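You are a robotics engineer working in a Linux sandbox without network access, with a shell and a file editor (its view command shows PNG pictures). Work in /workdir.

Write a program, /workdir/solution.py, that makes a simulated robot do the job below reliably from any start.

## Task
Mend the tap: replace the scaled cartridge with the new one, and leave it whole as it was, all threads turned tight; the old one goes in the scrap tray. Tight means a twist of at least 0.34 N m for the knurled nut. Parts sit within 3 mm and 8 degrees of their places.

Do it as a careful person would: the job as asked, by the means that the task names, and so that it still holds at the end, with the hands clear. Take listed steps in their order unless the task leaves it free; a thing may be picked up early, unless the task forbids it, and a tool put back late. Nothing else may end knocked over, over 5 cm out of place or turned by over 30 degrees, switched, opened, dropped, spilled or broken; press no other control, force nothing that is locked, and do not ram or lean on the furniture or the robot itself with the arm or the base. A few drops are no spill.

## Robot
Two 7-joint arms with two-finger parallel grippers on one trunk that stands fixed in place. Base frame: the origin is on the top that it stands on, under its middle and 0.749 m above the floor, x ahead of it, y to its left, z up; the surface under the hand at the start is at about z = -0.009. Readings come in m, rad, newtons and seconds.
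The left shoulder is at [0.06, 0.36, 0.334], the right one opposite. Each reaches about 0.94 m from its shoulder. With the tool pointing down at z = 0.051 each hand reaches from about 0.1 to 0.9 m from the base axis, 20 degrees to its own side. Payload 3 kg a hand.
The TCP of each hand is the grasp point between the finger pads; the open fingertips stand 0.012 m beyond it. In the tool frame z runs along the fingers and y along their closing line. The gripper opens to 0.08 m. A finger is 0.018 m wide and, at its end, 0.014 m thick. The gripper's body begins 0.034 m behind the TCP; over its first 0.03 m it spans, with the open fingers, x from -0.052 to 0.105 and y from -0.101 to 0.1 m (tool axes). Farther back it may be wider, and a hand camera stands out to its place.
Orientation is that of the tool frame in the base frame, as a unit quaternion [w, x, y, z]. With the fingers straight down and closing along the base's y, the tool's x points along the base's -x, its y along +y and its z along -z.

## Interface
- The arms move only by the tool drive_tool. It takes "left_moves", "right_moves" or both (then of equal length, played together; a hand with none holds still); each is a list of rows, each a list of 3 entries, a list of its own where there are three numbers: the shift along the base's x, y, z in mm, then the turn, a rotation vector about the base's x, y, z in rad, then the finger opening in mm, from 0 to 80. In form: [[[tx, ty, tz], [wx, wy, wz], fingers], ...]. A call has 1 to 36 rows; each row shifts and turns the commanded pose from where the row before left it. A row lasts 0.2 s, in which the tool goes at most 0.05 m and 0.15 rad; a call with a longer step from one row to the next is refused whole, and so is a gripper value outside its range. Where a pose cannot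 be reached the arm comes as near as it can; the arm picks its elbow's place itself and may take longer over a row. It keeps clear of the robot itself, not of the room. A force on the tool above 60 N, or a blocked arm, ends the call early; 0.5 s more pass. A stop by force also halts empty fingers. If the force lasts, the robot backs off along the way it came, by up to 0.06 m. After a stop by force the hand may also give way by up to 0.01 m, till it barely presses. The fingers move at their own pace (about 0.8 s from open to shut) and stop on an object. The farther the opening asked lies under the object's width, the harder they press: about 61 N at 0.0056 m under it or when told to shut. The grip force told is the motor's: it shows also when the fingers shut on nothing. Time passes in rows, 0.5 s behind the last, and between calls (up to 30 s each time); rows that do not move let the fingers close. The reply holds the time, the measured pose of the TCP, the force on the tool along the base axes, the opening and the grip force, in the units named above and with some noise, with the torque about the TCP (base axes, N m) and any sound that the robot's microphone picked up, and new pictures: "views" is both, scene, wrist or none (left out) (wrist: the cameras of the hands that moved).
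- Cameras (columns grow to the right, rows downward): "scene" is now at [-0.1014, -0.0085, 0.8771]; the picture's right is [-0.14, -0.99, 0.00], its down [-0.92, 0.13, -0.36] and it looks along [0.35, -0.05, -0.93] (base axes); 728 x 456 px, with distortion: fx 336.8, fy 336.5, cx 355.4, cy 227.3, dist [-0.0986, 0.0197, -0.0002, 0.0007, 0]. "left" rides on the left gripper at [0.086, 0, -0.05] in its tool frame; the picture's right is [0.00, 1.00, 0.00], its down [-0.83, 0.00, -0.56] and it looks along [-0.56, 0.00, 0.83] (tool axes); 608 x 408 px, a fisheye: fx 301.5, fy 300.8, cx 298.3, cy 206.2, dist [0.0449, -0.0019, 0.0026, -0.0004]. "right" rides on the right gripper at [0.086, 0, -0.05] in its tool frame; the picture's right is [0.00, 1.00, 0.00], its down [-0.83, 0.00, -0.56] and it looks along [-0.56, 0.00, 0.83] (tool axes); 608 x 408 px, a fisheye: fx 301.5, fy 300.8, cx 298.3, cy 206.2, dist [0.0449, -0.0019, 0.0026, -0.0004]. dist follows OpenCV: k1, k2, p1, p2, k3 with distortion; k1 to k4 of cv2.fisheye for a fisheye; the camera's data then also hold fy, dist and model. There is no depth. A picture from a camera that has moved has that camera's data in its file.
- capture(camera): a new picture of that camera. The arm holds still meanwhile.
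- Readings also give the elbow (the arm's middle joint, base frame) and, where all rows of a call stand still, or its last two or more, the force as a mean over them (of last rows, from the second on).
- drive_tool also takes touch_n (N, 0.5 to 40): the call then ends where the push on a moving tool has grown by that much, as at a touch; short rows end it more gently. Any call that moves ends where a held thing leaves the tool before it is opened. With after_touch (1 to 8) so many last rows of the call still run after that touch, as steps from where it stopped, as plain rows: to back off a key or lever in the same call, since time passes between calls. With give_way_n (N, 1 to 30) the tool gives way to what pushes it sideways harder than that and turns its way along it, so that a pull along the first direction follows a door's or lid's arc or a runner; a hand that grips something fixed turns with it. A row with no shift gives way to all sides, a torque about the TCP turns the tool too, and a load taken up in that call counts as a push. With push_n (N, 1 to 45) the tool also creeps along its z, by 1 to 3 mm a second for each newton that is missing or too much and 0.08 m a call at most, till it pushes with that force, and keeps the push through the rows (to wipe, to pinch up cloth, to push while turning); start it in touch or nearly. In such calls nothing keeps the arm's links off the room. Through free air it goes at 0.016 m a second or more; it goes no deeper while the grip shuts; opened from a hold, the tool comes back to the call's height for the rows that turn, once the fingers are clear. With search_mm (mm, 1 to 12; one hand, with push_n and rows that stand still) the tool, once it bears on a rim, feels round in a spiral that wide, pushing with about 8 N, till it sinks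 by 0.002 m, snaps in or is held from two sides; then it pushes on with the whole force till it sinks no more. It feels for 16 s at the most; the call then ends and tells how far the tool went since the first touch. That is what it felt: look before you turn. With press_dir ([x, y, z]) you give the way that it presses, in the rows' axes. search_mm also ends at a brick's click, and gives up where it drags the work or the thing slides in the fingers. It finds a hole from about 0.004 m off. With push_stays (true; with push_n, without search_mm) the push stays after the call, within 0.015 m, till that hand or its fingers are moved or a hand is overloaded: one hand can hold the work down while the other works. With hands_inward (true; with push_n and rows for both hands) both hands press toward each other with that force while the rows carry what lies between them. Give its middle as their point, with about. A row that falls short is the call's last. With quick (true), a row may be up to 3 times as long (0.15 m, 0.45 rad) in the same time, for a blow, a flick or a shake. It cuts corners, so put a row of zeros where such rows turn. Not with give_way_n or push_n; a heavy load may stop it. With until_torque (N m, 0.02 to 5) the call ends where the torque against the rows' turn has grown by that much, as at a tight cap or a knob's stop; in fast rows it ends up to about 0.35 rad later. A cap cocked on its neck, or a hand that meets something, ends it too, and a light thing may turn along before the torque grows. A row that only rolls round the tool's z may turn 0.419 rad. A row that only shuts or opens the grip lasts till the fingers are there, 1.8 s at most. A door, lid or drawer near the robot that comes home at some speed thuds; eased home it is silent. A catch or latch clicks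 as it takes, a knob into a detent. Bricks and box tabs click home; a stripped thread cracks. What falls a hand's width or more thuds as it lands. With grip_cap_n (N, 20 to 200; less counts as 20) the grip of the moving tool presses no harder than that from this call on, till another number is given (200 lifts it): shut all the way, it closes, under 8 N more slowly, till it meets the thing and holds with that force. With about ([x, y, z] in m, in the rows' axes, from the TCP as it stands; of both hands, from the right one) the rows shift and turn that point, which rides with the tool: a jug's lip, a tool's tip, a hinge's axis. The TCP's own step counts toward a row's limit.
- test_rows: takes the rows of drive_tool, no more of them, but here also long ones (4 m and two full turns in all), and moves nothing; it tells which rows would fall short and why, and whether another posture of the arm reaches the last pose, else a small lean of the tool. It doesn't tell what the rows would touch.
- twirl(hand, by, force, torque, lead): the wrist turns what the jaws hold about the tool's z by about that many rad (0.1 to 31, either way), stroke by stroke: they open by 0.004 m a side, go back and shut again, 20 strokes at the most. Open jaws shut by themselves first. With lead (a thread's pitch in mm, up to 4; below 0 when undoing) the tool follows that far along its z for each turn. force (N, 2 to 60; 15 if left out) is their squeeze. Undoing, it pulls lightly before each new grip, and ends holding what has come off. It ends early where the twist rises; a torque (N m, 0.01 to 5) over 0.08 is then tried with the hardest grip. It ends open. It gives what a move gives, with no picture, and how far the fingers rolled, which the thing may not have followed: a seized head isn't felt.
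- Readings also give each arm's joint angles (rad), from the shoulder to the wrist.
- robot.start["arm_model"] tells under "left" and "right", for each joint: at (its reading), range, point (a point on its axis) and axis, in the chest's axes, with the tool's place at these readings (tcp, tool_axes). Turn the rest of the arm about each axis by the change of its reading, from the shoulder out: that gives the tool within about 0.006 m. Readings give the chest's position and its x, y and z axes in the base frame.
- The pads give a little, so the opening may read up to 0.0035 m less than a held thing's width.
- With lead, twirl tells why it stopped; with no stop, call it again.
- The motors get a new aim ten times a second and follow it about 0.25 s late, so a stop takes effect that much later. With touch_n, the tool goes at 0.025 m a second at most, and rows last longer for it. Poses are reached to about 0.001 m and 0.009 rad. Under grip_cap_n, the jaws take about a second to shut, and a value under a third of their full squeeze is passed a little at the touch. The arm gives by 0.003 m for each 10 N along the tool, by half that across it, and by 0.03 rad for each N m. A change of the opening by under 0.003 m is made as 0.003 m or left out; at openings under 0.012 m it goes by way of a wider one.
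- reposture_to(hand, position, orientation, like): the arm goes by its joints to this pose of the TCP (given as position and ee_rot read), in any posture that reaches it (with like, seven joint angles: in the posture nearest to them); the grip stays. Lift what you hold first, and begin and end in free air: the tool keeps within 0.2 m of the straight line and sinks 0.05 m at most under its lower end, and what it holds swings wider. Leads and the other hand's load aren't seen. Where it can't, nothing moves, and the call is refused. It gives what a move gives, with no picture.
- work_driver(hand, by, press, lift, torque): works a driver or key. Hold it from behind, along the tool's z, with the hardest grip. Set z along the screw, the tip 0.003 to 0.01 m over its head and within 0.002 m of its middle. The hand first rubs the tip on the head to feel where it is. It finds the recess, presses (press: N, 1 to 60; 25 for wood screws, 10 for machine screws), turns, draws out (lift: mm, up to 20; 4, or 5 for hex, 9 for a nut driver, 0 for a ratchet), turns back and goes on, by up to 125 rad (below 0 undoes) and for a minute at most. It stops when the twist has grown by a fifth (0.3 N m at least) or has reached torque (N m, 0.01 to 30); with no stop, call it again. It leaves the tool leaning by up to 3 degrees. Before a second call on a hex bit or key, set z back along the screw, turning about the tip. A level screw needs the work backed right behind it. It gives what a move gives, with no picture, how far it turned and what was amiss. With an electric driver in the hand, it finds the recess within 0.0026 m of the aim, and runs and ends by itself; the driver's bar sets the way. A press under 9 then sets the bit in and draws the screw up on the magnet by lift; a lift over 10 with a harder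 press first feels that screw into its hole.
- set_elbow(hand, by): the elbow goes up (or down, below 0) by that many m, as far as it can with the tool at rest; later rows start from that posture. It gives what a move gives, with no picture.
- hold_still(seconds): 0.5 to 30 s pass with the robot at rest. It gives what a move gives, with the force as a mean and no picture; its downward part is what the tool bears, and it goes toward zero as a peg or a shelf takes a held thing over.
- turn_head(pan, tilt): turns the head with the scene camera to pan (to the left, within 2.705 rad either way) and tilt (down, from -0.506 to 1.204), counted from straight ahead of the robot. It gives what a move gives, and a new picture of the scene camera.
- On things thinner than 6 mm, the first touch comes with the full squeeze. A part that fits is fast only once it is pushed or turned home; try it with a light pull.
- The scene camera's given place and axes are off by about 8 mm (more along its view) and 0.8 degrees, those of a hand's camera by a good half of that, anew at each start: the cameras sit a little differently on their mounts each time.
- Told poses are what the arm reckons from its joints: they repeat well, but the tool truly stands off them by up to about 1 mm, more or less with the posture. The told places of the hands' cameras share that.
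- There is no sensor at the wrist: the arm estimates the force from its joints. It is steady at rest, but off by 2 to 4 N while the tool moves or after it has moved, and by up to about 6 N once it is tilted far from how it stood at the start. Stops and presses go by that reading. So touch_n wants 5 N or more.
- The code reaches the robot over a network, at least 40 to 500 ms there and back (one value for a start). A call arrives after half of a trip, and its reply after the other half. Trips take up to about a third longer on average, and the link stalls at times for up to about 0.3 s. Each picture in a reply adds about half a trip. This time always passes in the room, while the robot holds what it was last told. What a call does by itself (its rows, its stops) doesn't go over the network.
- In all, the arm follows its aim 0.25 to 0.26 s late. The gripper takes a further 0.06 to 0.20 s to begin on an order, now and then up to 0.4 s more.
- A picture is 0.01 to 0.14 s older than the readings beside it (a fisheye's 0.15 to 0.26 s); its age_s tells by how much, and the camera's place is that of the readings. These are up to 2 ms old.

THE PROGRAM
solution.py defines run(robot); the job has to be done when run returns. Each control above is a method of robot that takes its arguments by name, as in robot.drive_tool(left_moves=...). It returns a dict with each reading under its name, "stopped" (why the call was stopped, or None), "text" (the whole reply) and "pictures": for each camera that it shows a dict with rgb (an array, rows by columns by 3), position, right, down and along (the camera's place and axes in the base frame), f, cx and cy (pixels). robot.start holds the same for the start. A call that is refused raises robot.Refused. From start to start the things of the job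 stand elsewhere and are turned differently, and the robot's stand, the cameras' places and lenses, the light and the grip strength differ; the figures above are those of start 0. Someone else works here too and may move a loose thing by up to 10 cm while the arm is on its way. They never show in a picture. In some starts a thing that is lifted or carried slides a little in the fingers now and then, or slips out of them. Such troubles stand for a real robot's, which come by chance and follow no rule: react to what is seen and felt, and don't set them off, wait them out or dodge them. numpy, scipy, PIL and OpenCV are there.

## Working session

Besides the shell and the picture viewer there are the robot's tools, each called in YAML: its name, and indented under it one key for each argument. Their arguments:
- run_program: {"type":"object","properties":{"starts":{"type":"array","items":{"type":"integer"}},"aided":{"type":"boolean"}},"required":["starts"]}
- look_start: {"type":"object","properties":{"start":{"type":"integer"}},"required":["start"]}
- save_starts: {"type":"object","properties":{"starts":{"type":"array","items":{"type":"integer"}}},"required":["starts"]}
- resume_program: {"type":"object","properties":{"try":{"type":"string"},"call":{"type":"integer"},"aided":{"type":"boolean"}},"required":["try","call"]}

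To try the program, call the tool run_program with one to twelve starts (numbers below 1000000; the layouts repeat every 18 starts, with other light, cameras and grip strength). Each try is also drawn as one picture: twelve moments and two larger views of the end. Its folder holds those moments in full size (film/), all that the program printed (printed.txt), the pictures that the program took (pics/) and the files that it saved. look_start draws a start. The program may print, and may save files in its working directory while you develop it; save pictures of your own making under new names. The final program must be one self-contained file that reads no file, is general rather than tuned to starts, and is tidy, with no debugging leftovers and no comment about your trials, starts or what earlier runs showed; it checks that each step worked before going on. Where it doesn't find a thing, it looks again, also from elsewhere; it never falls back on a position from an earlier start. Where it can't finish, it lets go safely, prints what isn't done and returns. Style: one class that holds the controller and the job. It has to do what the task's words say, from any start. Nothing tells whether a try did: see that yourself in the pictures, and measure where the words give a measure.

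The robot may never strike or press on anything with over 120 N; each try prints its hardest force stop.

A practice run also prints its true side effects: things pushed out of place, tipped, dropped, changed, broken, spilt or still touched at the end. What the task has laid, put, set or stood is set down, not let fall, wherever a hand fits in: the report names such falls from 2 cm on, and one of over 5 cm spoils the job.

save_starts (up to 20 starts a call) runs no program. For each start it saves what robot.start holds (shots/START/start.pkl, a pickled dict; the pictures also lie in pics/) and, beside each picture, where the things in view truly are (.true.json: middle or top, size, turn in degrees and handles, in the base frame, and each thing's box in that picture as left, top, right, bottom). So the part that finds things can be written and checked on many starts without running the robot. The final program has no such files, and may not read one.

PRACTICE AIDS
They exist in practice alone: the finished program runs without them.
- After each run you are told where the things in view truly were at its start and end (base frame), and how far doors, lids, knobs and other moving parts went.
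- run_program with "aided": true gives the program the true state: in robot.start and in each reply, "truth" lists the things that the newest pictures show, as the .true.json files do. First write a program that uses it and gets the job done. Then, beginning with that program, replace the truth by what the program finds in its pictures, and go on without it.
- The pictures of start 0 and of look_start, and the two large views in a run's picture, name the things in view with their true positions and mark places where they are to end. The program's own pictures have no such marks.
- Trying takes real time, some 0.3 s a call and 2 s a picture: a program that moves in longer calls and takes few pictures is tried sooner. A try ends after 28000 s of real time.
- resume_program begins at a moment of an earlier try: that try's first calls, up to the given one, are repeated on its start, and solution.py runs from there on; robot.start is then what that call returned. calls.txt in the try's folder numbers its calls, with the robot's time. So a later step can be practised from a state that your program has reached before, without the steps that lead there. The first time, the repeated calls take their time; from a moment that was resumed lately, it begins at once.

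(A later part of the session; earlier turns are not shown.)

```bash
cd /workdir && sed -n 1,330p src/e_job.py
```

```text
# ---------------------------------------------------------------- the job

class TapMender:
    """Works with the right hand. A step that goes wrong raises RuntimeError and is tried again."""

    def __init__(self, robot):
        self.robot = robot
        self.reading = robot.start
        self.sounds = ""
        self.opening = 80.0
        self.mount = CAMERA_MOUNT
        self.sightings = []
        self.site = self.tray = self.leaflet = self.wall = self.top = self.room = None
        self.scale = 1.12
        self.parts = parts_at(self.scale)
        self.lever, self.dome, self.ring, self.nut, self.old, self.new = self.parts
        for part in self.parts:
            part.pose, part.where = None, "lost" if part is self.new else "tap"
        self.held = self.grip = None
        self.attempt = 0

    def work(self):
        steps = [("find and measure the tap", self.survey),
                 ("take the lever off", lambda: self.bring(self.lever, "table")),
                 ("take the dome cover off", lambda: self.bring(self.dome, "table")),
                 ("measure the open tap", self.measure_open_tap),
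                 ("take the stop ring off", lambda: self.bring(self.ring, "table")),
                 ("take the knurled nut off", lambda: self.bring(self.nut, "table")),
                 ("put the old cartridge in the scrap tray", lambda: self.bring(self.old, "tray")),
                 ("put the new cartridge in", lambda: self.bring(self.new, "tap")),
                 ("screw the knurled nut tight", lambda: self.bring(self.nut, "tap")),
                 ("put the stop ring on", lambda: self.bring(self.ring, "tap")),
                 ("press the dome cover on", lambda: self.bring(self.dome, "tap")),
                 ("put the lever on", lambda: self.bring(self.lever, "tap"))]
        while steps and self.manage(*steps[0]):
            steps.pop(0)
        if not self.manage("take the hand clear", self.withdraw):
            steps.append(("take the hand clear", None))
        for name, _ in steps:
            print("Not done:", name)

    def manage(self, name, step):
        """Tries a step till it has worked, and tells whether it did."""
        for self.attempt in range(12):
            try:
                step()
            except (RuntimeError, self.robot.Refused) as trouble:
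                print("Trouble:", trouble)
            else:
                print("Done:", name)
                return True
        return False

    # ------------------------------------------------------------ moving

    def measured(self, hand="right"):
        w, x, y, z = self.reading[hand + "_ee_rot"]
        return pose(1000 * np.array(self.reading[hand + "_position"]), Rotation.from_quat([x, y, z, w]).as_rotvec())

    def width(self):
        return 1000 * self.reading["right_gripper_width"]

    def is_empty(self):
        return self.width() < 0.85 * self.grip.width - 3

    def drive(self, rows, **options):
        """Plays the rows and tells whether they ran to their end."""
        complete = True
        while rows and complete:
            self.reading = self.robot.drive_tool(right_moves=rows[:36], **options)
            self.opening, rows = rows[:36][-1][2], rows[36:]
            self.sounds += str(self.reading.get("heard", ""))
            complete = not self.reading["stopped"] and "out of reach" not in self.reading["text"]
        if self.held:
            part = self.held
            part.pose = self.measured() @ self.grip.in_hand
            if self.is_empty() or "left the tool" in str(self.reading["stopped"]):
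                self.let_go(part)
                raise RuntimeError(f"the {part.name} slipped out of the fingers")
        return complete

    def move(self, target, step=35.0, **options):
        return self.drive(rows_of(line(self.measured(), target, step), self.opening), **options)

    def rise(self, height, step=12.0):
        target = raised(self.measured(), height)
        if height > 0 and not any(self.move(target, step) for _ in range(2)):
            raise RuntimeError("the hand was stopped on its way up")

    def set_fingers(self, opening, **options):
        self.drive(screw_rows(0, 0, opening), **options)

    def press(self, force):
        self.drive(screw_rows(0, 0, self.opening) * 8, push_n=force, press_dir=[0, 0, -1])

    def lower(self, target, beyond=0.0, step=3.0):
        """Goes down till it touches, at most so far beyond the target; gives the height left over the target."""
        gap = np.inf
        for _ in range(4):
            self.move(raised(target, -beyond), step, touch_n=6)
            before, gap = gap, self.measured()[2, 3] - target[2, 3]
            if gap < 1.5 or gap > before - 0.5:
                break
        return gap

    def obstacles(self, without=()):
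        """All that stands round the hand, as one shape in the base frame."""
        things = [(scaled(BOARD + BODY, self.scale), self.site), (TRAY, self.tray), (LEAFLET, self.leaflet),
                  (WALL, self.wall)]
        things += [(part.shape, part.pose) for part in self.parts
                   if part.where not in ("hand", "lost") and not any(part is other for other in without)]
        return ROBOT + [solid for shape, place in things if place is not None for solid in placed(shape, place)]

    def is_clear(self, path, opening, margin, without=(), load=True):
        """Whether hand, wrist and load keep that far from everything, and the hand's body from the table."""
        shape = self.obstacles(without)
        tips = skin(fingers(opening) + (placed(self.held.shape, self.grip.in_hand) if self.held and load else []))
        for tool in path:
            if (apply(tool, HAND_SKIN)[:, 2].min() < self.site[2, 3] + 5
                    or distance(shape, apply(tool, np.r_[HAND_SKIN, tips])).min() < margin
                    or distance(shape[len(ROBOT):], forearm_of(tool)).min() < 70):
                return False
        return True

    def can_follow(self, path):
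        coarse = [path[index] for index in np.unique(np.linspace(0, len(path) - 1, 36).round().astype(int))]
        return "every row is in reach" in self.robot.test_rows(right_moves=rows_of(coarse, self.opening))["text"]

    def hub(self, height, roll=0.0):
        """The pose of the tool that high over the table on the tap's axis."""
        return tool_pose(self.site[:3, 3] + height * UP, easy_heading(self.site[:3, 3]) + roll)

    def arches(self, start, target):
        """Ways from over the start to over the target: ever higher ones, straight or by way of the tap."""
        hub = self.hub(280)
        if apart(start, target) < 30:
            yield [start, target]
        for height, via in ((135, []), (200, []), (260, []), (135, [hub]), (260, [hub]), (340, []), (420, [hub]),
                            (0, [hub])):
            yield [raised(tool, max(self.site[2, 3] + height - tool[2, 3], 0)) for tool in (start, *via, target)]

    def travel(self, target, opening=None, onward=()):
        """Goes to the target by a clear way, if there is one from which the arm also reaches the onward poses."""
        if not all(within_reach(tool, 0) for tool in (target, *onward)):
            return False
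        start, span = self.measured(), max(self.width(), opening or 0)
        for way in self.arches(start, target):
            if self.is_clear(line(target, way[-1], 18), span, 2) and all(
                    self.is_clear(line(a, b, 18)[1:], span, 13 if apart(a, b) > 30 else 3) for a, b in zip(way, way[1:])):
                path = [start] + path_through([start, *way]) + path_through([way[-1], target], 18)
                if self.can_follow(path + path_through([target, *onward]) + [(target, *onward)[-1]]):
                    if not self.drive(rows_of(path, self.opening if opening is None else opening)):
                        raise RuntimeError("the arm was stopped on its way")
                    return True
        return False

    def align_arm(self, hand, swing):
        """Turns the shoulder to that angle and sets the elbow in line with it; the tool keeps its place."""
        _, _, _, elbow, _, wrist, roll = self.reading[hand + "_joint angles"]
        self.reading = self.robot.reposture_to(
            hand=hand, position=self.reading[hand + "_position"], orientation=self.reading[hand + "_ee_rot"],
            like=[float(swing), 0, 0, elbow, 0, wrist, roll])

    def straighten_arm(self):
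        """Aligns the arm high over the tap if its elbow has drifted aside."""
        if not self.held and abs(self.reading["right_joint angles"][2]) > 0.6 and self.travel(self.hub(380)):
            self.align_arm("right", bearing_of(self.site[:3, 3]))

    def awkwardness(self, tool):
        """How far the wrist is rolled from the wished roll, which is another at each attempt."""
        return abs(roll_of(tool) - (-0.3, 0.6, -1.1)[self.attempt % 3])

    def park_left_arm(self):
        if self.measured("left")[1, 3] < 750:
            stations = [self.measured("left"), tool_pose((350, 700, 450), 0.8), tool_pose((20, 820, 450), 1.6),
                        tool_pose((-280, 770, 450), 2.2)]
            rows = rows_of(path_through(stations), 80)
            for index in range(0, len(rows), 36):
                self.reading = self.robot.drive_tool(left_moves=rows[index:index + 36])
            self.align_arm("left", -2.3)
        if self.measured("left")[1, 3] < 600:
            raise RuntimeError("the left arm did not get out of the way")

    def withdraw(self):
        """Sets down what the hand still holds, at worst right where it is, and takes the hand up."""
        if self.held and self.attempt < 6:
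            self.bring(self.held, "table")
        elif self.held:
            self.lower(raised(self.measured(), self.site[2, 3] - self.measured()[2, 3]))
            self.let_go(self.held)
        if self.sightings and not self.travel(self.hub(340)):
            self.rise(60)

    # ------------------------------------------------------------ measuring the tap

    def look(self):
        self.drive(screw_rows(0, 0, self.opening), views="wrist")
        view = view_of(self.reading["pictures"]["right"])
        view.tool = view.camera @ inverse(CAMERA_MOUNT)
        view.tool[:3, 3] = self.measured()[:3, 3]
        view.camera, view.opening = view.tool @ self.mount, self.width()
        view.usable[silhouette(view, placed(fingers(view.opening), view.tool), 2)] = 0
        return view

    def look_from_head(self):
        """A view by the head's camera, which turns for each further attempt."""
        if self.attempt:
            self.robot.turn_head(pan=(-0.4, 0, 0.4)[self.attempt % 3], tilt=1.1)
        return view_of(self.robot.capture(camera="scene")["pictures"]["scene"])

    def survey(self):
        """Finds the things roughly from the head, then measures the tap with the hand's camera."""
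        self.park_left_arm()
        self.mount = find_mount(self.look(), self.width())
        if self.site is not None:
            self.travel(tool_pose((540, -300, 420), 0))
        scene = self.look_from_head()
        board, self.leaflet = find_board(table_map(scene, 15)), find_leaflet(table_map(scene, -5))
        if board is None or self.leaflet is None:
            raise RuntimeError("the tap and its leaflet are not to be seen")
        places = [board @ pose((0, 0, -5), (0, 0, yaw)) @ pose((-10, 0, 0)) for yaw in np.radians(range(0, 360, 4))]
        _, rough = match([scene], scaled(WHOLE_TAP, 1.04), places, [(40, 0, 0), (0, 40, 0)])
        self.place_tap(rough, 1.12)
        self.measure_whole_tap()
        seen, _ = fit_pose([scene], scaled(WHOLE_TAP, self.scale), raised(rough, self.site[2, 3] - rough[2, 3]),
                           (8, 8, 0.1, 0.001, 0.001, 0.05))
        scene.camera = shifted(scene.camera, self.site[:3, 3] - seen[:3, 3])
        self.map_table(scene)

    def place_tap(self, site, scale):
        self.site, self.scale = site, scale
        for part, sized in zip(self.parts, parts_at(scale)):
            vars(part).update(vars(sized))
            if part.where in ("tap", "lost"):
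                part.pose = raised(site, part.seat)

    def views_of_tap(self, height, rolls):
        for roll in rolls:
            if self.travel(self.hub(175 * self.scale + height, roll), 80):
                yield self.look()

    def refine_tap(self, reaches):
        mount, site, scale, support = calibrate(self.sightings, self.mount, self.site, self.scale, reaches)
        if support < 0.35:
            raise RuntimeError("the tap's edges don't show where they should")
        self.mount = mount
        self.place_tap(site, scale)

    def measure_whole_tap(self):
        for view in self.views_of_tap(70, np.roll((-1.7, -0.8, 0.6), self.attempt)):
            places = [turned(self.site, (yaw + flip) * UP) for yaw in np.radians(range(-8, 9, 2)) for flip in (0, np.pi)]
            finds = ((*match([view], scaled(WHOLE_TAP, scale), places, [(32, 0, 0), (0, 32, 0)]), scale)
                     for scale in np.arange(0.93, 1.18, 0.03))
            score, site, scale = best_of(finds)
            if score > 0.3:
                break
        else:
            raise RuntimeError("the hand's camera does not find the tap")
        self.place_tap(site, scale)
        self.sightings = []
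        for view in itertools.chain([view], self.views_of_tap(45, (-0.9, 0.3, 1.4))):
            self.sightings.append((view, WHOLE_TAP))
            self.refine_tap((9, 5, 3, 2))

    def measure_open_tap(self):
        """Measures again, now that the matt parts show the tap's axis."""
        self.sightings += [(view, OPEN_TAP) for view in self.views_of_tap(18, (-1.6, 1.5))]
        self.refine_tap((4, 2.5, 2))

    def map_table(self, scene):
        """Notes where leaflet, wall, tray and new cartridge stand, and how much room there is at each spot."""
        table = table_map(scene, self.site[2, 3])
        leaflet = find_leaflet(table)
        self.leaflet = raised(self.leaflet if leaflet is None else leaflet, self.site[2, 3])
        self.room = MAP_STEP * cv2.distanceTransform(cv2.medianBlur(table.bare.astype(np.uint8), 3), cv2.DIST_L2, 5)
        self.top, self.wall = find_table(self.room)
        if not self.spot_tray(scene):
            self.search_tray()
        if not self.spot([self.new], scene):
            self.search(self.new)

    # ------------------------------------------------------------ finding the loose things

    def lookouts(self, near):
        """Views of the table, two of each spot from different sides: first round a pose and then all over."""
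        spots = sorted(grid((180, 400, 620), (-400, -100, 200)).reshape(-1, 2), key=lambda spot: aside(spot, near))
        for spot in (near[:2, 3], *spots):
            point = np.array([*spot, 20.0])
            for roll in (-0.9, 0.9) if roll_of(self.measured()) > 0 else (0.9, -0.9):
                tools = (tool_pose(point, easy_heading(point) + roll, pitch) @ pose(-apply(CAMERA_MOUNT, span * UP))
                         for span, pitch in ((320, 0.35), (320, 0), (320, 0.7), (450, 0.5)))
                if any(self.travel(tool, None if self.held else 80) for tool in tools):
                    yield self.look()
        yield self.look()

    def spot_tray(self, view):
        """Looks for the tray all over a view, and notes where it is."""
        rough = find_tray(table_map(view, self.site[2, 3] + 20))
        if rough is None:
            return False
        places = [turned(raised(rough, self.site[2, 3]), yaw * UP) for yaw in np.radians(range(0, 180, 4))]
        score, tray = best_of(match([view], scaled(TRAY_RIM, size), places, [(20, 0, 0), (0, 20, 0)]) for size in (0.97, 1.03))
        if score > 0.3:
            self.tray = tray
        return score > 0.3

    def search_tray(self):
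        if not any(self.spot_tray(view) for view in self.lookouts(self.site if self.tray is None else self.tray)):
            raise RuntimeError("the scrap tray is not to be seen")

    def ground_at(self, point):
        """What lies under a point, and at what height."""
        table = self.site[2, 3]
        if distance(placed(scaled(BOARD[:1], self.scale), self.site), np.array([*point[:2], table + 9])) < 0:
            return "board", table + BOARD[0].high[2] * self.scale
        if self.tray is not None and distance(placed(TRAY_RIM, self.tray), np.array([*point[:2], table + 9])) < 0:
            return "tray", table + 4
        return "table", table

    def fit_on_ground(self, part, views, point, reach):
        """How well the part fits the views when it rests within reach of the point, and in what pose."""
        foot, covers, finds = np.array([*point[:2], self.ground_at(point)[1]]), self.obstacles([part]), []
        for tumbled, rest in enumerate(part.rests if self.attempt else part.rests[:1]):
            period, sectors = (2 * np.pi, 5) if abs(rest[2, 2]) < 0.9 else (part.period, 1 + (part is self.new))
            for yaws in np.array_split(heading_of(part.pose) + np.arange(0, period + 0.01, 0.15), sectors):
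                guesses = [pose(foot, yaw * UP) @ rest for yaw in yaws]
                _, place = match(views, part.shape, guesses, [(reach, 0, 0), (0, reach, 0)], covers)
                _, place = match(views, part.shape, [place], [(8, 0, 0), (0, 8, 0)], covers)
                spread = (3, 3, 0.3, 0.003, 0.003, 0.1 if period else 0.001)
                merit, place = appraise(views, part, place, spread, covers, 0.05 * bool(tumbled))
```

```bash
cd /workdir && sed -n 330,811p src/e_job.py
```

```text
                merit, place = appraise(views, part, place, spread, covers, 0.05 * bool(tumbled))
                middle = apply(place, [part.middle])
                has_room = distance(covers, middle + 5 * UP)[0] > 3 and lookup(self.top, middle)[0]
                finds.append((merit * has_room, place))
        return best_of(finds)

    def fit_on_tap(self, part, views):
        """How well the part fits the views in its seat, or else lodged over it, and in what pose."""
        seat, covers = pose(self.site[:3, 3] + part.seat * UP, heading_of(part.pose) * UP), self.obstacles([part])
        lodged = raised(seat, 18)
        cases, finds = [([seat], [7 * UP], (0.4, 0.4, 2, 0.02, 0.02, 0.05), 0),
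                        ([lodged], np.diag([4, 4, 14]), (1.5, 1.5, 2, 0.06, 0.06, 0.05), 0.12)], []
        if self.attempt:
            tilted = [turned(lodged, turn, apply(lodged, part.middle * 0.45))
                      for lean in (0.15, 0.3, 0.5, 0.7, 0.9, 1.1) for turn in circle(lean, 0, int(35 * lean))[0]]
            cases.append((tilted, np.diag([8, 8, 12]), (2, 2, 2, 0.1, 0.1, 0.1), 0.14))
        for places, ways, spread, doubt in cases:
            _, place = match(views, part.shape, places, ways, covers)
            merit, place = appraise(views, part, place, spread, covers, doubt)
            finds.append((merit, raised(place, max(seat[2, 3] - place[2, 3], 0))))
        return best_of(finds)

    def sight(self, part, views):
        """Looks for a part close to where it is thought to be, and notes where it is."""
        if part.where == "tap":
            merit, place = self.fit_on_tap(part, views)
        else:
            merit, place = self.fit_on_ground(part, views, middle_of(part), 16)
        if merit > 0.3:
            part.pose = place
        return merit > 0.3

    def spot(self, parts, view, wanted=lambda point: True, least=0.34):
        """Tries the parts on whatever unknown the view shows at wanted points, and notes the one that fits."""
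        known = self.obstacles() + (placed(self.held.shape, self.held.pose) if self.held else [])
        points = filter(wanted, clutter(view, known, self.top, self.site[2, 3]))
        finds = [(*self.fit_on_ground(part, [view], point, 30), part)
                 for point in itertools.islice(points, 6) for part in parts]
        finds = [(merit, place, part) for merit, place, part in finds
                 if merit > least and (part.where == "lost" or apart(place, part.pose) > 10)]
        if finds:
            _, place, part = best_of(finds)
            part.pose, part.where = place, self.ground_at(apply(place, part.middle))[0]
        return bool(finds)

    def spot_newcomer(self, view, place, handled):
        """Whether one of the other waiting parts has come to stand near a place."""
        others = [part for part in self.parts if part.where == "table" and part is not handled]
        return self.spot([part for part in others if apart(part.pose, place) < 210], view,
                         lambda point: aside(point, place) < 100, 0.45)

    def search(self, part, wanted=lambda point: True):
        """Looks from one place after the other till a view shows the part, and gives that view."""
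        for view in self.lookouts(part.pose):
            if self.spot([part], view, wanted):
                return view
        raise RuntimeError(f"the {part.name} is not to be seen")

    def check_grip(self, view):
        """Measures whether the held part has slid or turned in the fingers, and which way a cartridge's lugs point."""
        part, tool = self.held, view.tool
        start, (x, y, z) = tool @ self.grip.in_hand, tool[:3, :3].T
        leaning = [turned(start, angle * y, tool[:3, 3]) for angle in np.radians(range(-24, 25, 3))]
        finds = []
        for places, ways, spread, doubt in (([start], [z], (0.3, 0.3, 0.3, 0.002, 0.002, 0.002), 0),
                                            ([start], [11 * z], (0.3, 0.3, 2, 0.002, 0.002, 0.002), 0.05),
                                            (leaning, [9 * x, 9 * z], (2, 0.3, 2, 0.005, 0.05, 0.002), 0.22)):
            score, place = match([view], part.shape, places, ways)
            place, support = fit_pose([view], part.shape, place, spread, frame=tool)
            if len(ways) == 1:
                place = shifted(start, z * (z @ (place[:3, 3] - start[:3, 3])) * (doubt > 0))
            finds.append(((score + support) / 2 - doubt, place))
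        part.pose = best_of(finds)[1]
        if part is self.new:
            pads = placed(fingers(view.opening), tool)
            part.pose = max(part.pose, part.pose @ pose(turn=np.pi / 2 * UP), key=lambda place: appraise(
                [view], part, place, (0.5, 0.5, 0.5, 0.002, 0.002, 0.002), pads, 0)[0])
        self.grip.in_hand = inverse(tool) @ part.pose

    # ------------------------------------------------------------ handling

    def bring(self, part, goal):
        """Takes a part from wherever it is to the table, the tray or its seat in the tap."""
        self.straighten_arm()
        tried_often = self.held and self.attempt % 3 == 0
        if not self.held:
            self.grip = self.approach(part, goal)
            if self.grip:
                self.pick(part)
            elif part.where == goal == "tray":
                return
            else:
                self.pull_free(part)
                raise RuntimeError(f"the hand could not get at the {part.name}")
        self.lift_clear()
        if goal != "table" and (tried_often or not self.suits(part, goal, self.grip)):
            self.set_down(part, "table")
            raise RuntimeError(f"the {part.name} needs another grip")
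        if goal == "tap":
            self.insert(part)
        else:
            self.set_down(part, goal)

    def lowest_grip(self):
        """The height under which the palm would meet the cartridge's stem."""
        return self.site[2, 3] + STEM_TOP * self.scale - PALM + 1.2

    def over_tap(self):
        """The height at which a part's foot passes freely over the tap."""
        has_stem = "tap" in (self.old.where, self.new.where)
        return self.site[2, 3] + (STEM_TOP if has_stem else BODY[1].z1) * self.scale + 18

    def tools_at(self, part, height):
        """Poses of the tool that have the part between the fingers at that height over its foot, the best first."""
        point, in_tap, options = apply(part.pose, height * UP), part.where == "tap" and is_upright(part), []
        if in_tap and aside(point, self.site) < 1.5:
            point[:2] = self.site[:2, 3]
        point[2] = max(point[2], self.lowest_grip() if in_tap else self.ground_at(point)[1] + FINGERTIP + 1.3)
        spins = part.spins if abs(part.pose[2, 2]) > np.cos(0.15) else (0, np.pi)
        pitches = (0,) if in_tap and part is not self.old else PITCHES
        for (rank, spin), pitch in itertools.product(enumerate(spins), pitches):
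            tool = tool_pose(point + dip_of(pitch) * UP, facing_of(part) + spin, pitch)
            lift = max(self.site[2, 3] + 5.5 - apply(tool, HAND_SKIN)[:, 2].min(), 0)
            if within_reach(tool) and lift <= (0 if is_upright(part) else 5):
                in_hand = inverse(tool) @ part.pose
                slant = np.pi - lean_of(in_hand) + 3 * lean_of(stance(part, in_hand))
                change = np.linalg.norm(turn_between(self.measured(), tool))
                cost = 8 * slant + self.awkwardness(tool) + 0.5 * change + rank * (part is self.lever)
                options.append((cost, raised(tool, lift)))
        return [tool for _, tool in sorted(options, key=lambda option: option[0])]

    def grips(self, part):
        """Grips that would hold the part where it is and have room to get there, the best first."""
        stack = [other for other in self.parts if other.where == "tap"] if part.where == "tap" else [part]
        holds = part.holds[:1] if lean_of(part.pose) < 0.9 else part.holds[1:]
        for (play, margin), (height, width) in itertools.product(((24, 4), (11, 1)), holds):
            opening = min(width + play, 80)
            for tool in self.tools_at(part, height):
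                if self.is_clear(line(tool, raised(tool, 62), 15), opening, margin, stack):
                    yield Record(tool=tool, in_hand=inverse(tool) @ part.pose, width=width, opening=opening,
                                 square=is_upright(part))

    def go_above(self, part, goal):
        """Takes the open hand over a grip, if possible one that suits the goal; gives it, and whether it had to move."""
        suited = (grip for spare in (35, 15) for grip in self.grips(part) if self.suits(part, goal, grip, spare))
        for grip in itertools.chain(suited, self.grips(part)):
            here, above = self.measured(), raised(grip.tool, 62)
            if apart(here, above) < 6 and np.linalg.norm(turn_between(here, above)) < 0.12:
                return grip, False
            if self.travel(above, grip.opening, [grip.tool]):
                return grip, True
        return None, False

    def approach(self, part, goal):
        """Brings the hand over a part till a fresh picture shows it right below; gives the grip, if there is one."""
        views, empty = [], []

        def untried(point):
            return all(aside(point, place) > 25 for place in empty[1:])

        if part.where == "lost" and self.attempt % 3 == 2:
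            part.where, part.pose = "tap", raised(self.site, part.seat)
        for _ in range(8):
            if part.where == "lost":
                views = [self.search(part, untried)]
            grip, moved = self.go_above(part, goal)
            if not moved and len(views) >= (1 if grip else 2):
                return grip
            view = self.look() if grip else next(self.lookouts(part.pose))
            views = [*views[-2:], view]
            if not self.sight(part, views):
                part.where, views = "lost", [view]
                empty.append(pose(middle_of(part)))
                self.spot([part], view, untried, 0.45)
            elif part.where != "tap":
                self.spot_newcomer(view, part.pose, part)
        raise RuntimeError(f"the {part.name} is not where it seemed to be")

    def pull_free(self, part):
        """Presses on a part with the shut fingers and drags it to where the hand has more room."""
        others, points = self.obstacles([part]), apply(part.pose, part.skin)
        crest = np.array([*apply(part.pose, part.middle * 0.6)[:2], points[:, 2].max() + FINGERTIP])
        least = min(distance(others, points).min(), 0) - 1
        shifts = [shift for length in (40, 80, 120) for shift in circle(length, 0, 24)[0]
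                  if lookup(self.top, np.array([crest + shift]))[0]
                  and distance(others, np.linspace(points, points + shift, 10)).min() > least]
        shifts.sort(key=lambda shift: np.linalg.norm(shift) / 4 + abs(reach_to(crest + shift) - 500) / 2
                    - min(distance(others, crest + shift), 85))
        tools = (tool_pose(crest + dip_of(pitch) * UP, easy_heading(crest) + roll, pitch)
                 for pitch in PITCHES for roll in sorted(np.arange(-2.6, 2.7, 0.2), key=abs))
        tools = [tool for tool in tools if within_reach(tool) and self.is_clear([tool, raised(tool, 40)], 0, 2, [part])]
        for shift, tool in itertools.product(shifts, tools[:20]):
            way = [raised(tool, 40), tool, shifted(tool, shift), shifted(tool, shift + 120 * UP)]
            if self.is_clear(path_through(way), 0, 2, [part]) and self.travel(way[0], 0, way[1:]):
                part.where = "lost"
                if self.lower(tool, beyond=9, step=2) > -7:
                    start = self.measured()
                    self.move(shifted(start, shift), 4, push_n=8, press_dir=[0, 0, -1])
                    part.pose = shifted(part.pose, self.measured()[:3, 3] - start[:3, 3])
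                    self.settle(part)
                self.rise(40)
                return
        part.where = "lost"

    def pick(self, part):
        grip = self.grip
        self.opening = grip.opening
        self.move(raised(grip.tool, 54))
        if self.lower(grip.tool) > (3 if grip.square else 6):
            self.rise(raised(grip.tool, 62)[2, 3] - self.measured()[2, 3])
            raise RuntimeError(f"the hand met something on its way down to the {part.name}")
        self.set_fingers(0, grip_cap_n=min(part.squeeze + 15 * self.attempt * (part.where == "tap"), 200))
        if self.is_empty() or self.width() > grip.width + (3 if grip.square else 15):
            self.set_fingers(grip.opening)
            self.rise(62)
            part.where = "lost" if self.attempt % 2 else part.where
            raise RuntimeError(f"the fingers missed the {part.name}")
        if part is self.nut and part.where == "tap" and grip.tool[2, 3] < self.lowest_grip() + 6:
            part.pose = self.unscrew()
        self.take(part)

    def take(self, part):
        self.held, self.grip.in_hand, part.where = part, inverse(self.measured()) @ part.pose, "hand"
        self.rise(16, 4)

    def lift_clear(self):
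        """Lifts the held part off its ground, or over the top of the tap if it is on or in that."""
        points = apply(self.held.pose, self.held.skin)
        middle = points.mean(0)
        level = self.over_tap() if aside(middle, self.site) < 50 else self.ground_at(middle)[1] + 30
        self.rise(level - points[:, 2].min())

    def settle(self, part):
        """Takes it that a part has come to rest under the place where it last was: on the tap, or on the ground."""
        point, rest = middle_of(part), min(part.rests, key=lambda rest: abs(lean_of(rest) - lean_of(part.pose)))
        if aside(point, self.site) < 70 and point[2] > self.site[2, 3] + 90:
            part.where, height, rest = "tap", self.site[2, 3] + part.seat, pose()
        else:
            part.where, height = self.ground_at(point)
        part.pose = pose((*point[:2], height), (facing_of(part) if lean_of(rest) else heading_of(part.pose)) * UP) @ rest

    def let_go(self, part):
        self.held = None
        self.settle(part)
        self.set_fingers(gap_for(self.grip.width))

    def rock_loose(self, angle):
        """Presses a part that clings to the pads down where it stands, and rocks the slightly open hand on it."""
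        gap, axis = self.grip.width + 8, self.measured()[:3, 1]
        self.set_fingers(gap)
        self.drive([[[0, 0, 0], (way * angle / 2 * axis).tolist(), gap] for way in (0, 0, 1, 1, -1, -1, -1, -1, 1, 1)],
                   push_n=20, press_dir=[0, 0, -1])

    def leave(self, part):
        """Lets go, sees that the part is free of both pads, and takes the hand up."""
        for angle in (0.1, 0.15, 0.2, 0.2):
            self.let_go(part)
            seen = self.sight(part, [self.look()])
            if self.width() - self.grip.width - 2 * abs(apply(inverse(self.measured()), middle_of(part))[1]) > 7:
                break
            self.rock_loose(angle)
        else:
            self.set_fingers(0)
            self.take(part)
            raise RuntimeError(f"the {part.name} clings to the fingers")
        self.rise(62)
        if not self.sight(part, [self.look()]) and not seen:
            raise RuntimeError(f"the {part.name} is not where it was let go")

    def free_spots(self):
        """Points of the table where a part can wait; those near the tap with room for the arm come first."""
        points, room = MAP[::4, ::4].reshape(-1, 3) + self.site[2, 3] * UP, self.room[::4, ::4].ravel()
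        room = np.minimum(room + 10, distance(self.obstacles(), points + 5 * UP))
        reach, left = reach_to(points), reach_to(points * [1, -1, 1])
        usable = (room > 50) & (reach > 365) & (reach < 690) & (left > 280) & (points[:, 0] > 170) & (points[:, 0] < 580)
        points, room, spots = points[usable], room[usable], []
        leeway = distance(placed(LEAFLET, self.leaflet), points + 200 * UP)
        cost = (np.linalg.norm(points - self.site[:3, 3], axis=1) + 0.6 * np.maximum(reach_to(points), 550)
                - 4 * np.minimum(room, 85) - 5 * np.minimum(leeway, 175))
        for point in points[np.argsort(cost)]:
            if all(np.linalg.norm(point - other) > 40 for other in spots):
                spots.append(point)
                yield point

    def places(self, part, goal, grip, spare=10.0):
        """Poses at the goal in which the hand could leave the part from this grip with room to spare, the best first."""
        to_tool = inverse(grip.in_hand)

        def handiest(places):
            return sorted(places, key=lambda place: self.awkwardness(place @ to_tool))

        if goal == "tap":
            seats = (self.site @ pose(part.seat * UP, yaw * UP) for yaw in part.seatings)
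            options = handiest(seat for seat in seats if grip.square and to_tool[2, 2] < -0.97
                               and abs(roll_of(seat @ to_tool) + 0.3) < 2.25 - spare / 200)
        else:
            spots = list(itertools.islice(self.free_spots(), 25)) if goal == "table" else apply(self.tray, TRAY_SPOTS)
            rest = stance(part, grip.in_hand, 0 if grip.square or goal == "table" else np.pi / 2)
            options = (place for spot in spots
                       for place in handiest(pose(spot, yaw * UP) @ rest for yaw in np.radians(range(0, 360, 20))))
        for place in options:
            tool = place @ to_tool
            margin, without = (3, self.parts) if goal == "tap" else (9, [part])
            if within_reach(tool, spare) and within_reach(raised(tool, 62), spare) and self.is_clear(
                    line(tool, raised(tool, 62), 20), gap_for(grip.width), margin + spare / 10, without, goal != "tap"):
                yield place

    def suits(self, part, goal, grip, spare=10.0):
        return next(self.places(part, goal, grip, spare), None) is not None

    def carry_over(self, goal, height):
        """Takes the held part that high over a place at the goal; gives the pose it is to stand in, and a view."""
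        for place in itertools.islice(self.places(self.held, goal, self.grip), 60):
            tool = place @ inverse(self.grip.in_hand)
            if self.travel(raised(tool, height), onward=[tool]):
                view = self.look()
                self.check_grip(view)
                return place, view
        raise RuntimeError(f"the hand can't bring the {self.held.name} to the {goal} in this grip")

    def set_down(self, part, goal):
        place, view = self.carry_over(goal, 60)
        tray = self.tray
        if goal == "tray" and not self.spot_tray(view):
            self.search_tray()
        if apart(tray, self.tray) > 12 or self.spot_newcomer(view, place, part):
            raise RuntimeError(f"things stand otherwise than thought where the {part.name} was to go")
        tool = place @ inverse(self.grip.in_hand)
        if not self.travel(raised(tool, 50), onward=[tool]):
            raise RuntimeError(f"the {part.name} has turned too far in the fingers")
        self.lower(raised(tool, 14))
        if self.lower(tool, beyond=12, step=1.5) > min(9 + 4 * self.attempt, 19):
            self.room = np.minimum(self.room, np.linalg.norm(MAP - place[:3, 3], axis=-1))
            self.rise(40)
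            raise RuntimeError(f"something is in the way under the {part.name}")
        self.leave(part)
        if goal == "tray" and self.spot_tray(self.look()):
            part.where = self.ground_at(middle_of(part))[0]
        if part.where != goal or goal == "table" and not is_upright(part):
            raise RuntimeError(f"the {part.name} does not stand on the {goal}")

    def insert(self, part):
        """Takes the held part over the tap, feels it down into its seat and makes it fast."""
        lift = self.over_tap() - self.site[2, 3] - part.seat
        seat, _ = self.carry_over("tap", lift)
        landing = THREAD_LENGTH * self.scale if part is self.nut else 0
        tool = raised(turned(seat, next(part.twists) * UP), landing) @ inverse(self.grip.in_hand)
        if not self.suits(part, "tap", self.grip, 0):
            raise RuntimeError(f"the {part.name} has turned too far in the fingers")
        self.sounds = ""
        self.move(raised(tool, lift - landing - 6))
        gap = self.lower(tool, beyond=min(3, tool[2, 3] - self.lowest_grip()), step=2)
        for _ in range(0 if "snap" in self.sounds else 3):
            self.drive(screw_rows(0, 0, 0) * 3, push_n=part.push, search_mm=4, press_dir=[0, 0, -1])
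            before, gap = gap, self.measured()[2, 3] - tool[2, 3]
            if gap < 2 or gap > before - 1:
                break
        if gap > 4:
            raise RuntimeError(f"the {part.name} stopped {gap:.0f} mm over its seat")
        twist = self.screw_on() if part is self.nut else None
        self.leave(part)
        if part.pose[2, 3] > seat[2, 3] + (4 if part is self.dome else 2.5):
            raise RuntimeError(f"the {part.name} is not down in its seat")
        if part.period and abs(wrapped(yaw_of(part.pose) - yaw_of(seat), part.period)) > np.radians(7):
            raise RuntimeError(f"the {part.name} sits turned")
        if part is self.nut:
            self.make_tight(twist)
        if part is self.dome and "snap" not in self.sounds:
            self.press_dome()

    def press_dome(self):
        """Presses on the dome cover with the fingertips till it snaps home."""
        top = self.site[:3, 3] + (self.dome.seat + DOME[-1].z1 * self.scale + FINGERTIP) * UP
        self.set_fingers(24 * self.scale)
        self.lower(tool_pose(top, heading_of(self.measured())), beyond=2, step=2)
        for push in (25, 35, 45):
            if "snap" not in self.sounds:
                self.press(push)
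        if "snap" not in self.sounds:
            self.lower(self.measured(), beyond=8, step=0.5)
        self.press(3)
        self.rise(50)
        if "snap" not in self.sounds:
            raise RuntimeError("the dome cover did not snap home")

    # ------------------------------------------------------------ the nut

    def stroke(self):
        """The headings between which the hand can turn the nut freely, and how far that takes it along."""
        point = np.array([*self.site[:2, 3], self.lowest_grip()])
        headings = easy_heading(point) + np.linspace(-1.75, 1.75, 15)
        runs = itertools.groupby(headings, lambda heading: self.is_clear([tool_pose(point, heading)], 70, 8, self.parts, False))
        widest = max((list(run) for free, run in runs if free), key=len, default=[])
        if len(widest) < 3:
            raise RuntimeError("there is no room to turn the nut")
        return widest[0], widest[-1], THREAD_PITCH * (widest[-1] - widest[0]) / (2 * np.pi)

    def shut_on_nut(self):
        self.set_fingers(0, grip_cap_n=self.nut.squeeze)
        if abs(self.width() - self.nut.width) > 3:
            self.set_fingers(gap_for(self.nut.width))
            raise RuntimeError("the fingers missed the nut")

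    def regrip_nut(self, heading, height):
        """Lets the nut go, turns the hand to the heading and grips again."""
        gap, tool = self.nut.width + 11, self.measured()
        grip = tool_pose((*self.site[:2, 3], self.lowest_grip() + height), heading)
        self.drive(screw_rows(0, 0, gap) + screw_rows(roll_of(grip) - roll_of(tool), grip[2, 3] - tool[2, 3] + 1, gap))
        self.move(grip)
        self.shut_on_nut()

    def strain_nut(self, way):
        """Turns the nut in small steps (way 1 undoes, -1 tightens); gives the twist that it bore."""
        def torque(angle, opening):
            self.drive(screw_rows(way * angle, 0, opening))
            return -way * self.reading["right_wrist_torque"][2]

        gap = self.nut.width + 11
        self.drive(screw_rows(0, 0, gap) + screw_rows(-0.4 * way, 0, gap))
        idle = np.mean([torque(0.04, gap) for _ in range(4)])
        self.shut_on_nut()
        twists = [0, 0, 0]
        while len(twists) < 14 and max(twists) < 3 * TIGHT:
            twists.append(torque(0.05, 0) - idle)
        self.set_fingers(gap)
        return max(twists) if max(twists) >= 3 * TIGHT else np.mean(sorted(twists)[-3:])

    def strain_nut_from_aside(self, way):
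        """The same with a leaning hand, whose pads reach further down the nut; gives 0 if there is no room."""
        gap, point = self.nut.width + 11, self.site[:3, 3] + (STEM_TOP * self.scale - 47.5) * UP
        rolls = sorted(np.arange(-2.4, 2.5, 0.3), key=lambda roll: abs(roll - 0.6))
        for pitch, roll in itertools.product((1.0, -1.0), rolls):
            grip = tool_pose(point, easy_heading(point) + roll, pitch)
            sweep = [turned(grip, angle * UP) for angle in np.linspace(-0.4, 0.4, 7)]
            if (self.is_clear(sweep + line(grip, raised(grip, 80), 15), gap, 3, [self.nut, self.old, self.new])
                    and self.travel(raised(grip, 80), gap, [grip, *sweep])):
                twist = self.strain_nut(way) if self.lower(grip) < 4 else 0
                self.rise(80)
                return twist
        return 0

    def unscrew(self):
        """Turns the nut back, stroke by stroke, till it follows a light pull; gives its pose."""
        first, last, lead = self.stroke()
        for _ in range(int(1.6 * THREAD_LENGTH / lead)):
            self.regrip_nut(first, 0)
            self.drive(screw_rows(last - first, lead, 0))
            before = self.measured()[2, 3]
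            self.drive(screw_rows(0, 3.5, 0))
            risen = self.measured()[2, 3] - before
            if risen > 2.5:
                return raised(self.site, self.nut.seat + THREAD_LENGTH * self.scale + risen)
            self.drive(screw_rows(0, -3.5, 0))
        self.set_fingers(gap_for(self.nut.width))
        self.rise(62)
        self.strain_nut_from_aside(1)
        raise RuntimeError("the nut has not come off")

    def screw_on(self):
        """Turns the nut down, stroke by stroke, till it stops; gives the twist that it bore."""
        self.held, self.nut.where = None, "tap"
        last, first, lead = self.stroke()
        for count in range(int(1.5 * THREAD_LENGTH / lead) + 1):
            self.regrip_nut(first, max(THREAD_LENGTH - count * lead, lead))
            free = self.drive(screw_rows(0, -1, 0) + screw_rows(last - first, -lead, 0), until_torque=0.55)
            if free:
                self.drive(screw_rows(0, 1, 0))
            elif (twist := self.strain_nut(-1)) > TIGHT:
                return twist
        return self.strain_nut(-1)

    def make_tight(self, twist):
        """Tightens the nut further unless it has borne well over the twist asked for."""
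        if twist < 2.2 * TIGHT:
            twist = max(twist, self.strain_nut_from_aside(-1))
        if twist < 1.25 * TIGHT:
            raise RuntimeError(f"the nut bears only {twist:.2f} N m")
        print(f"The nut bears {twist:.2f} N m")


def run(robot):
    TapMender(robot).work()
```

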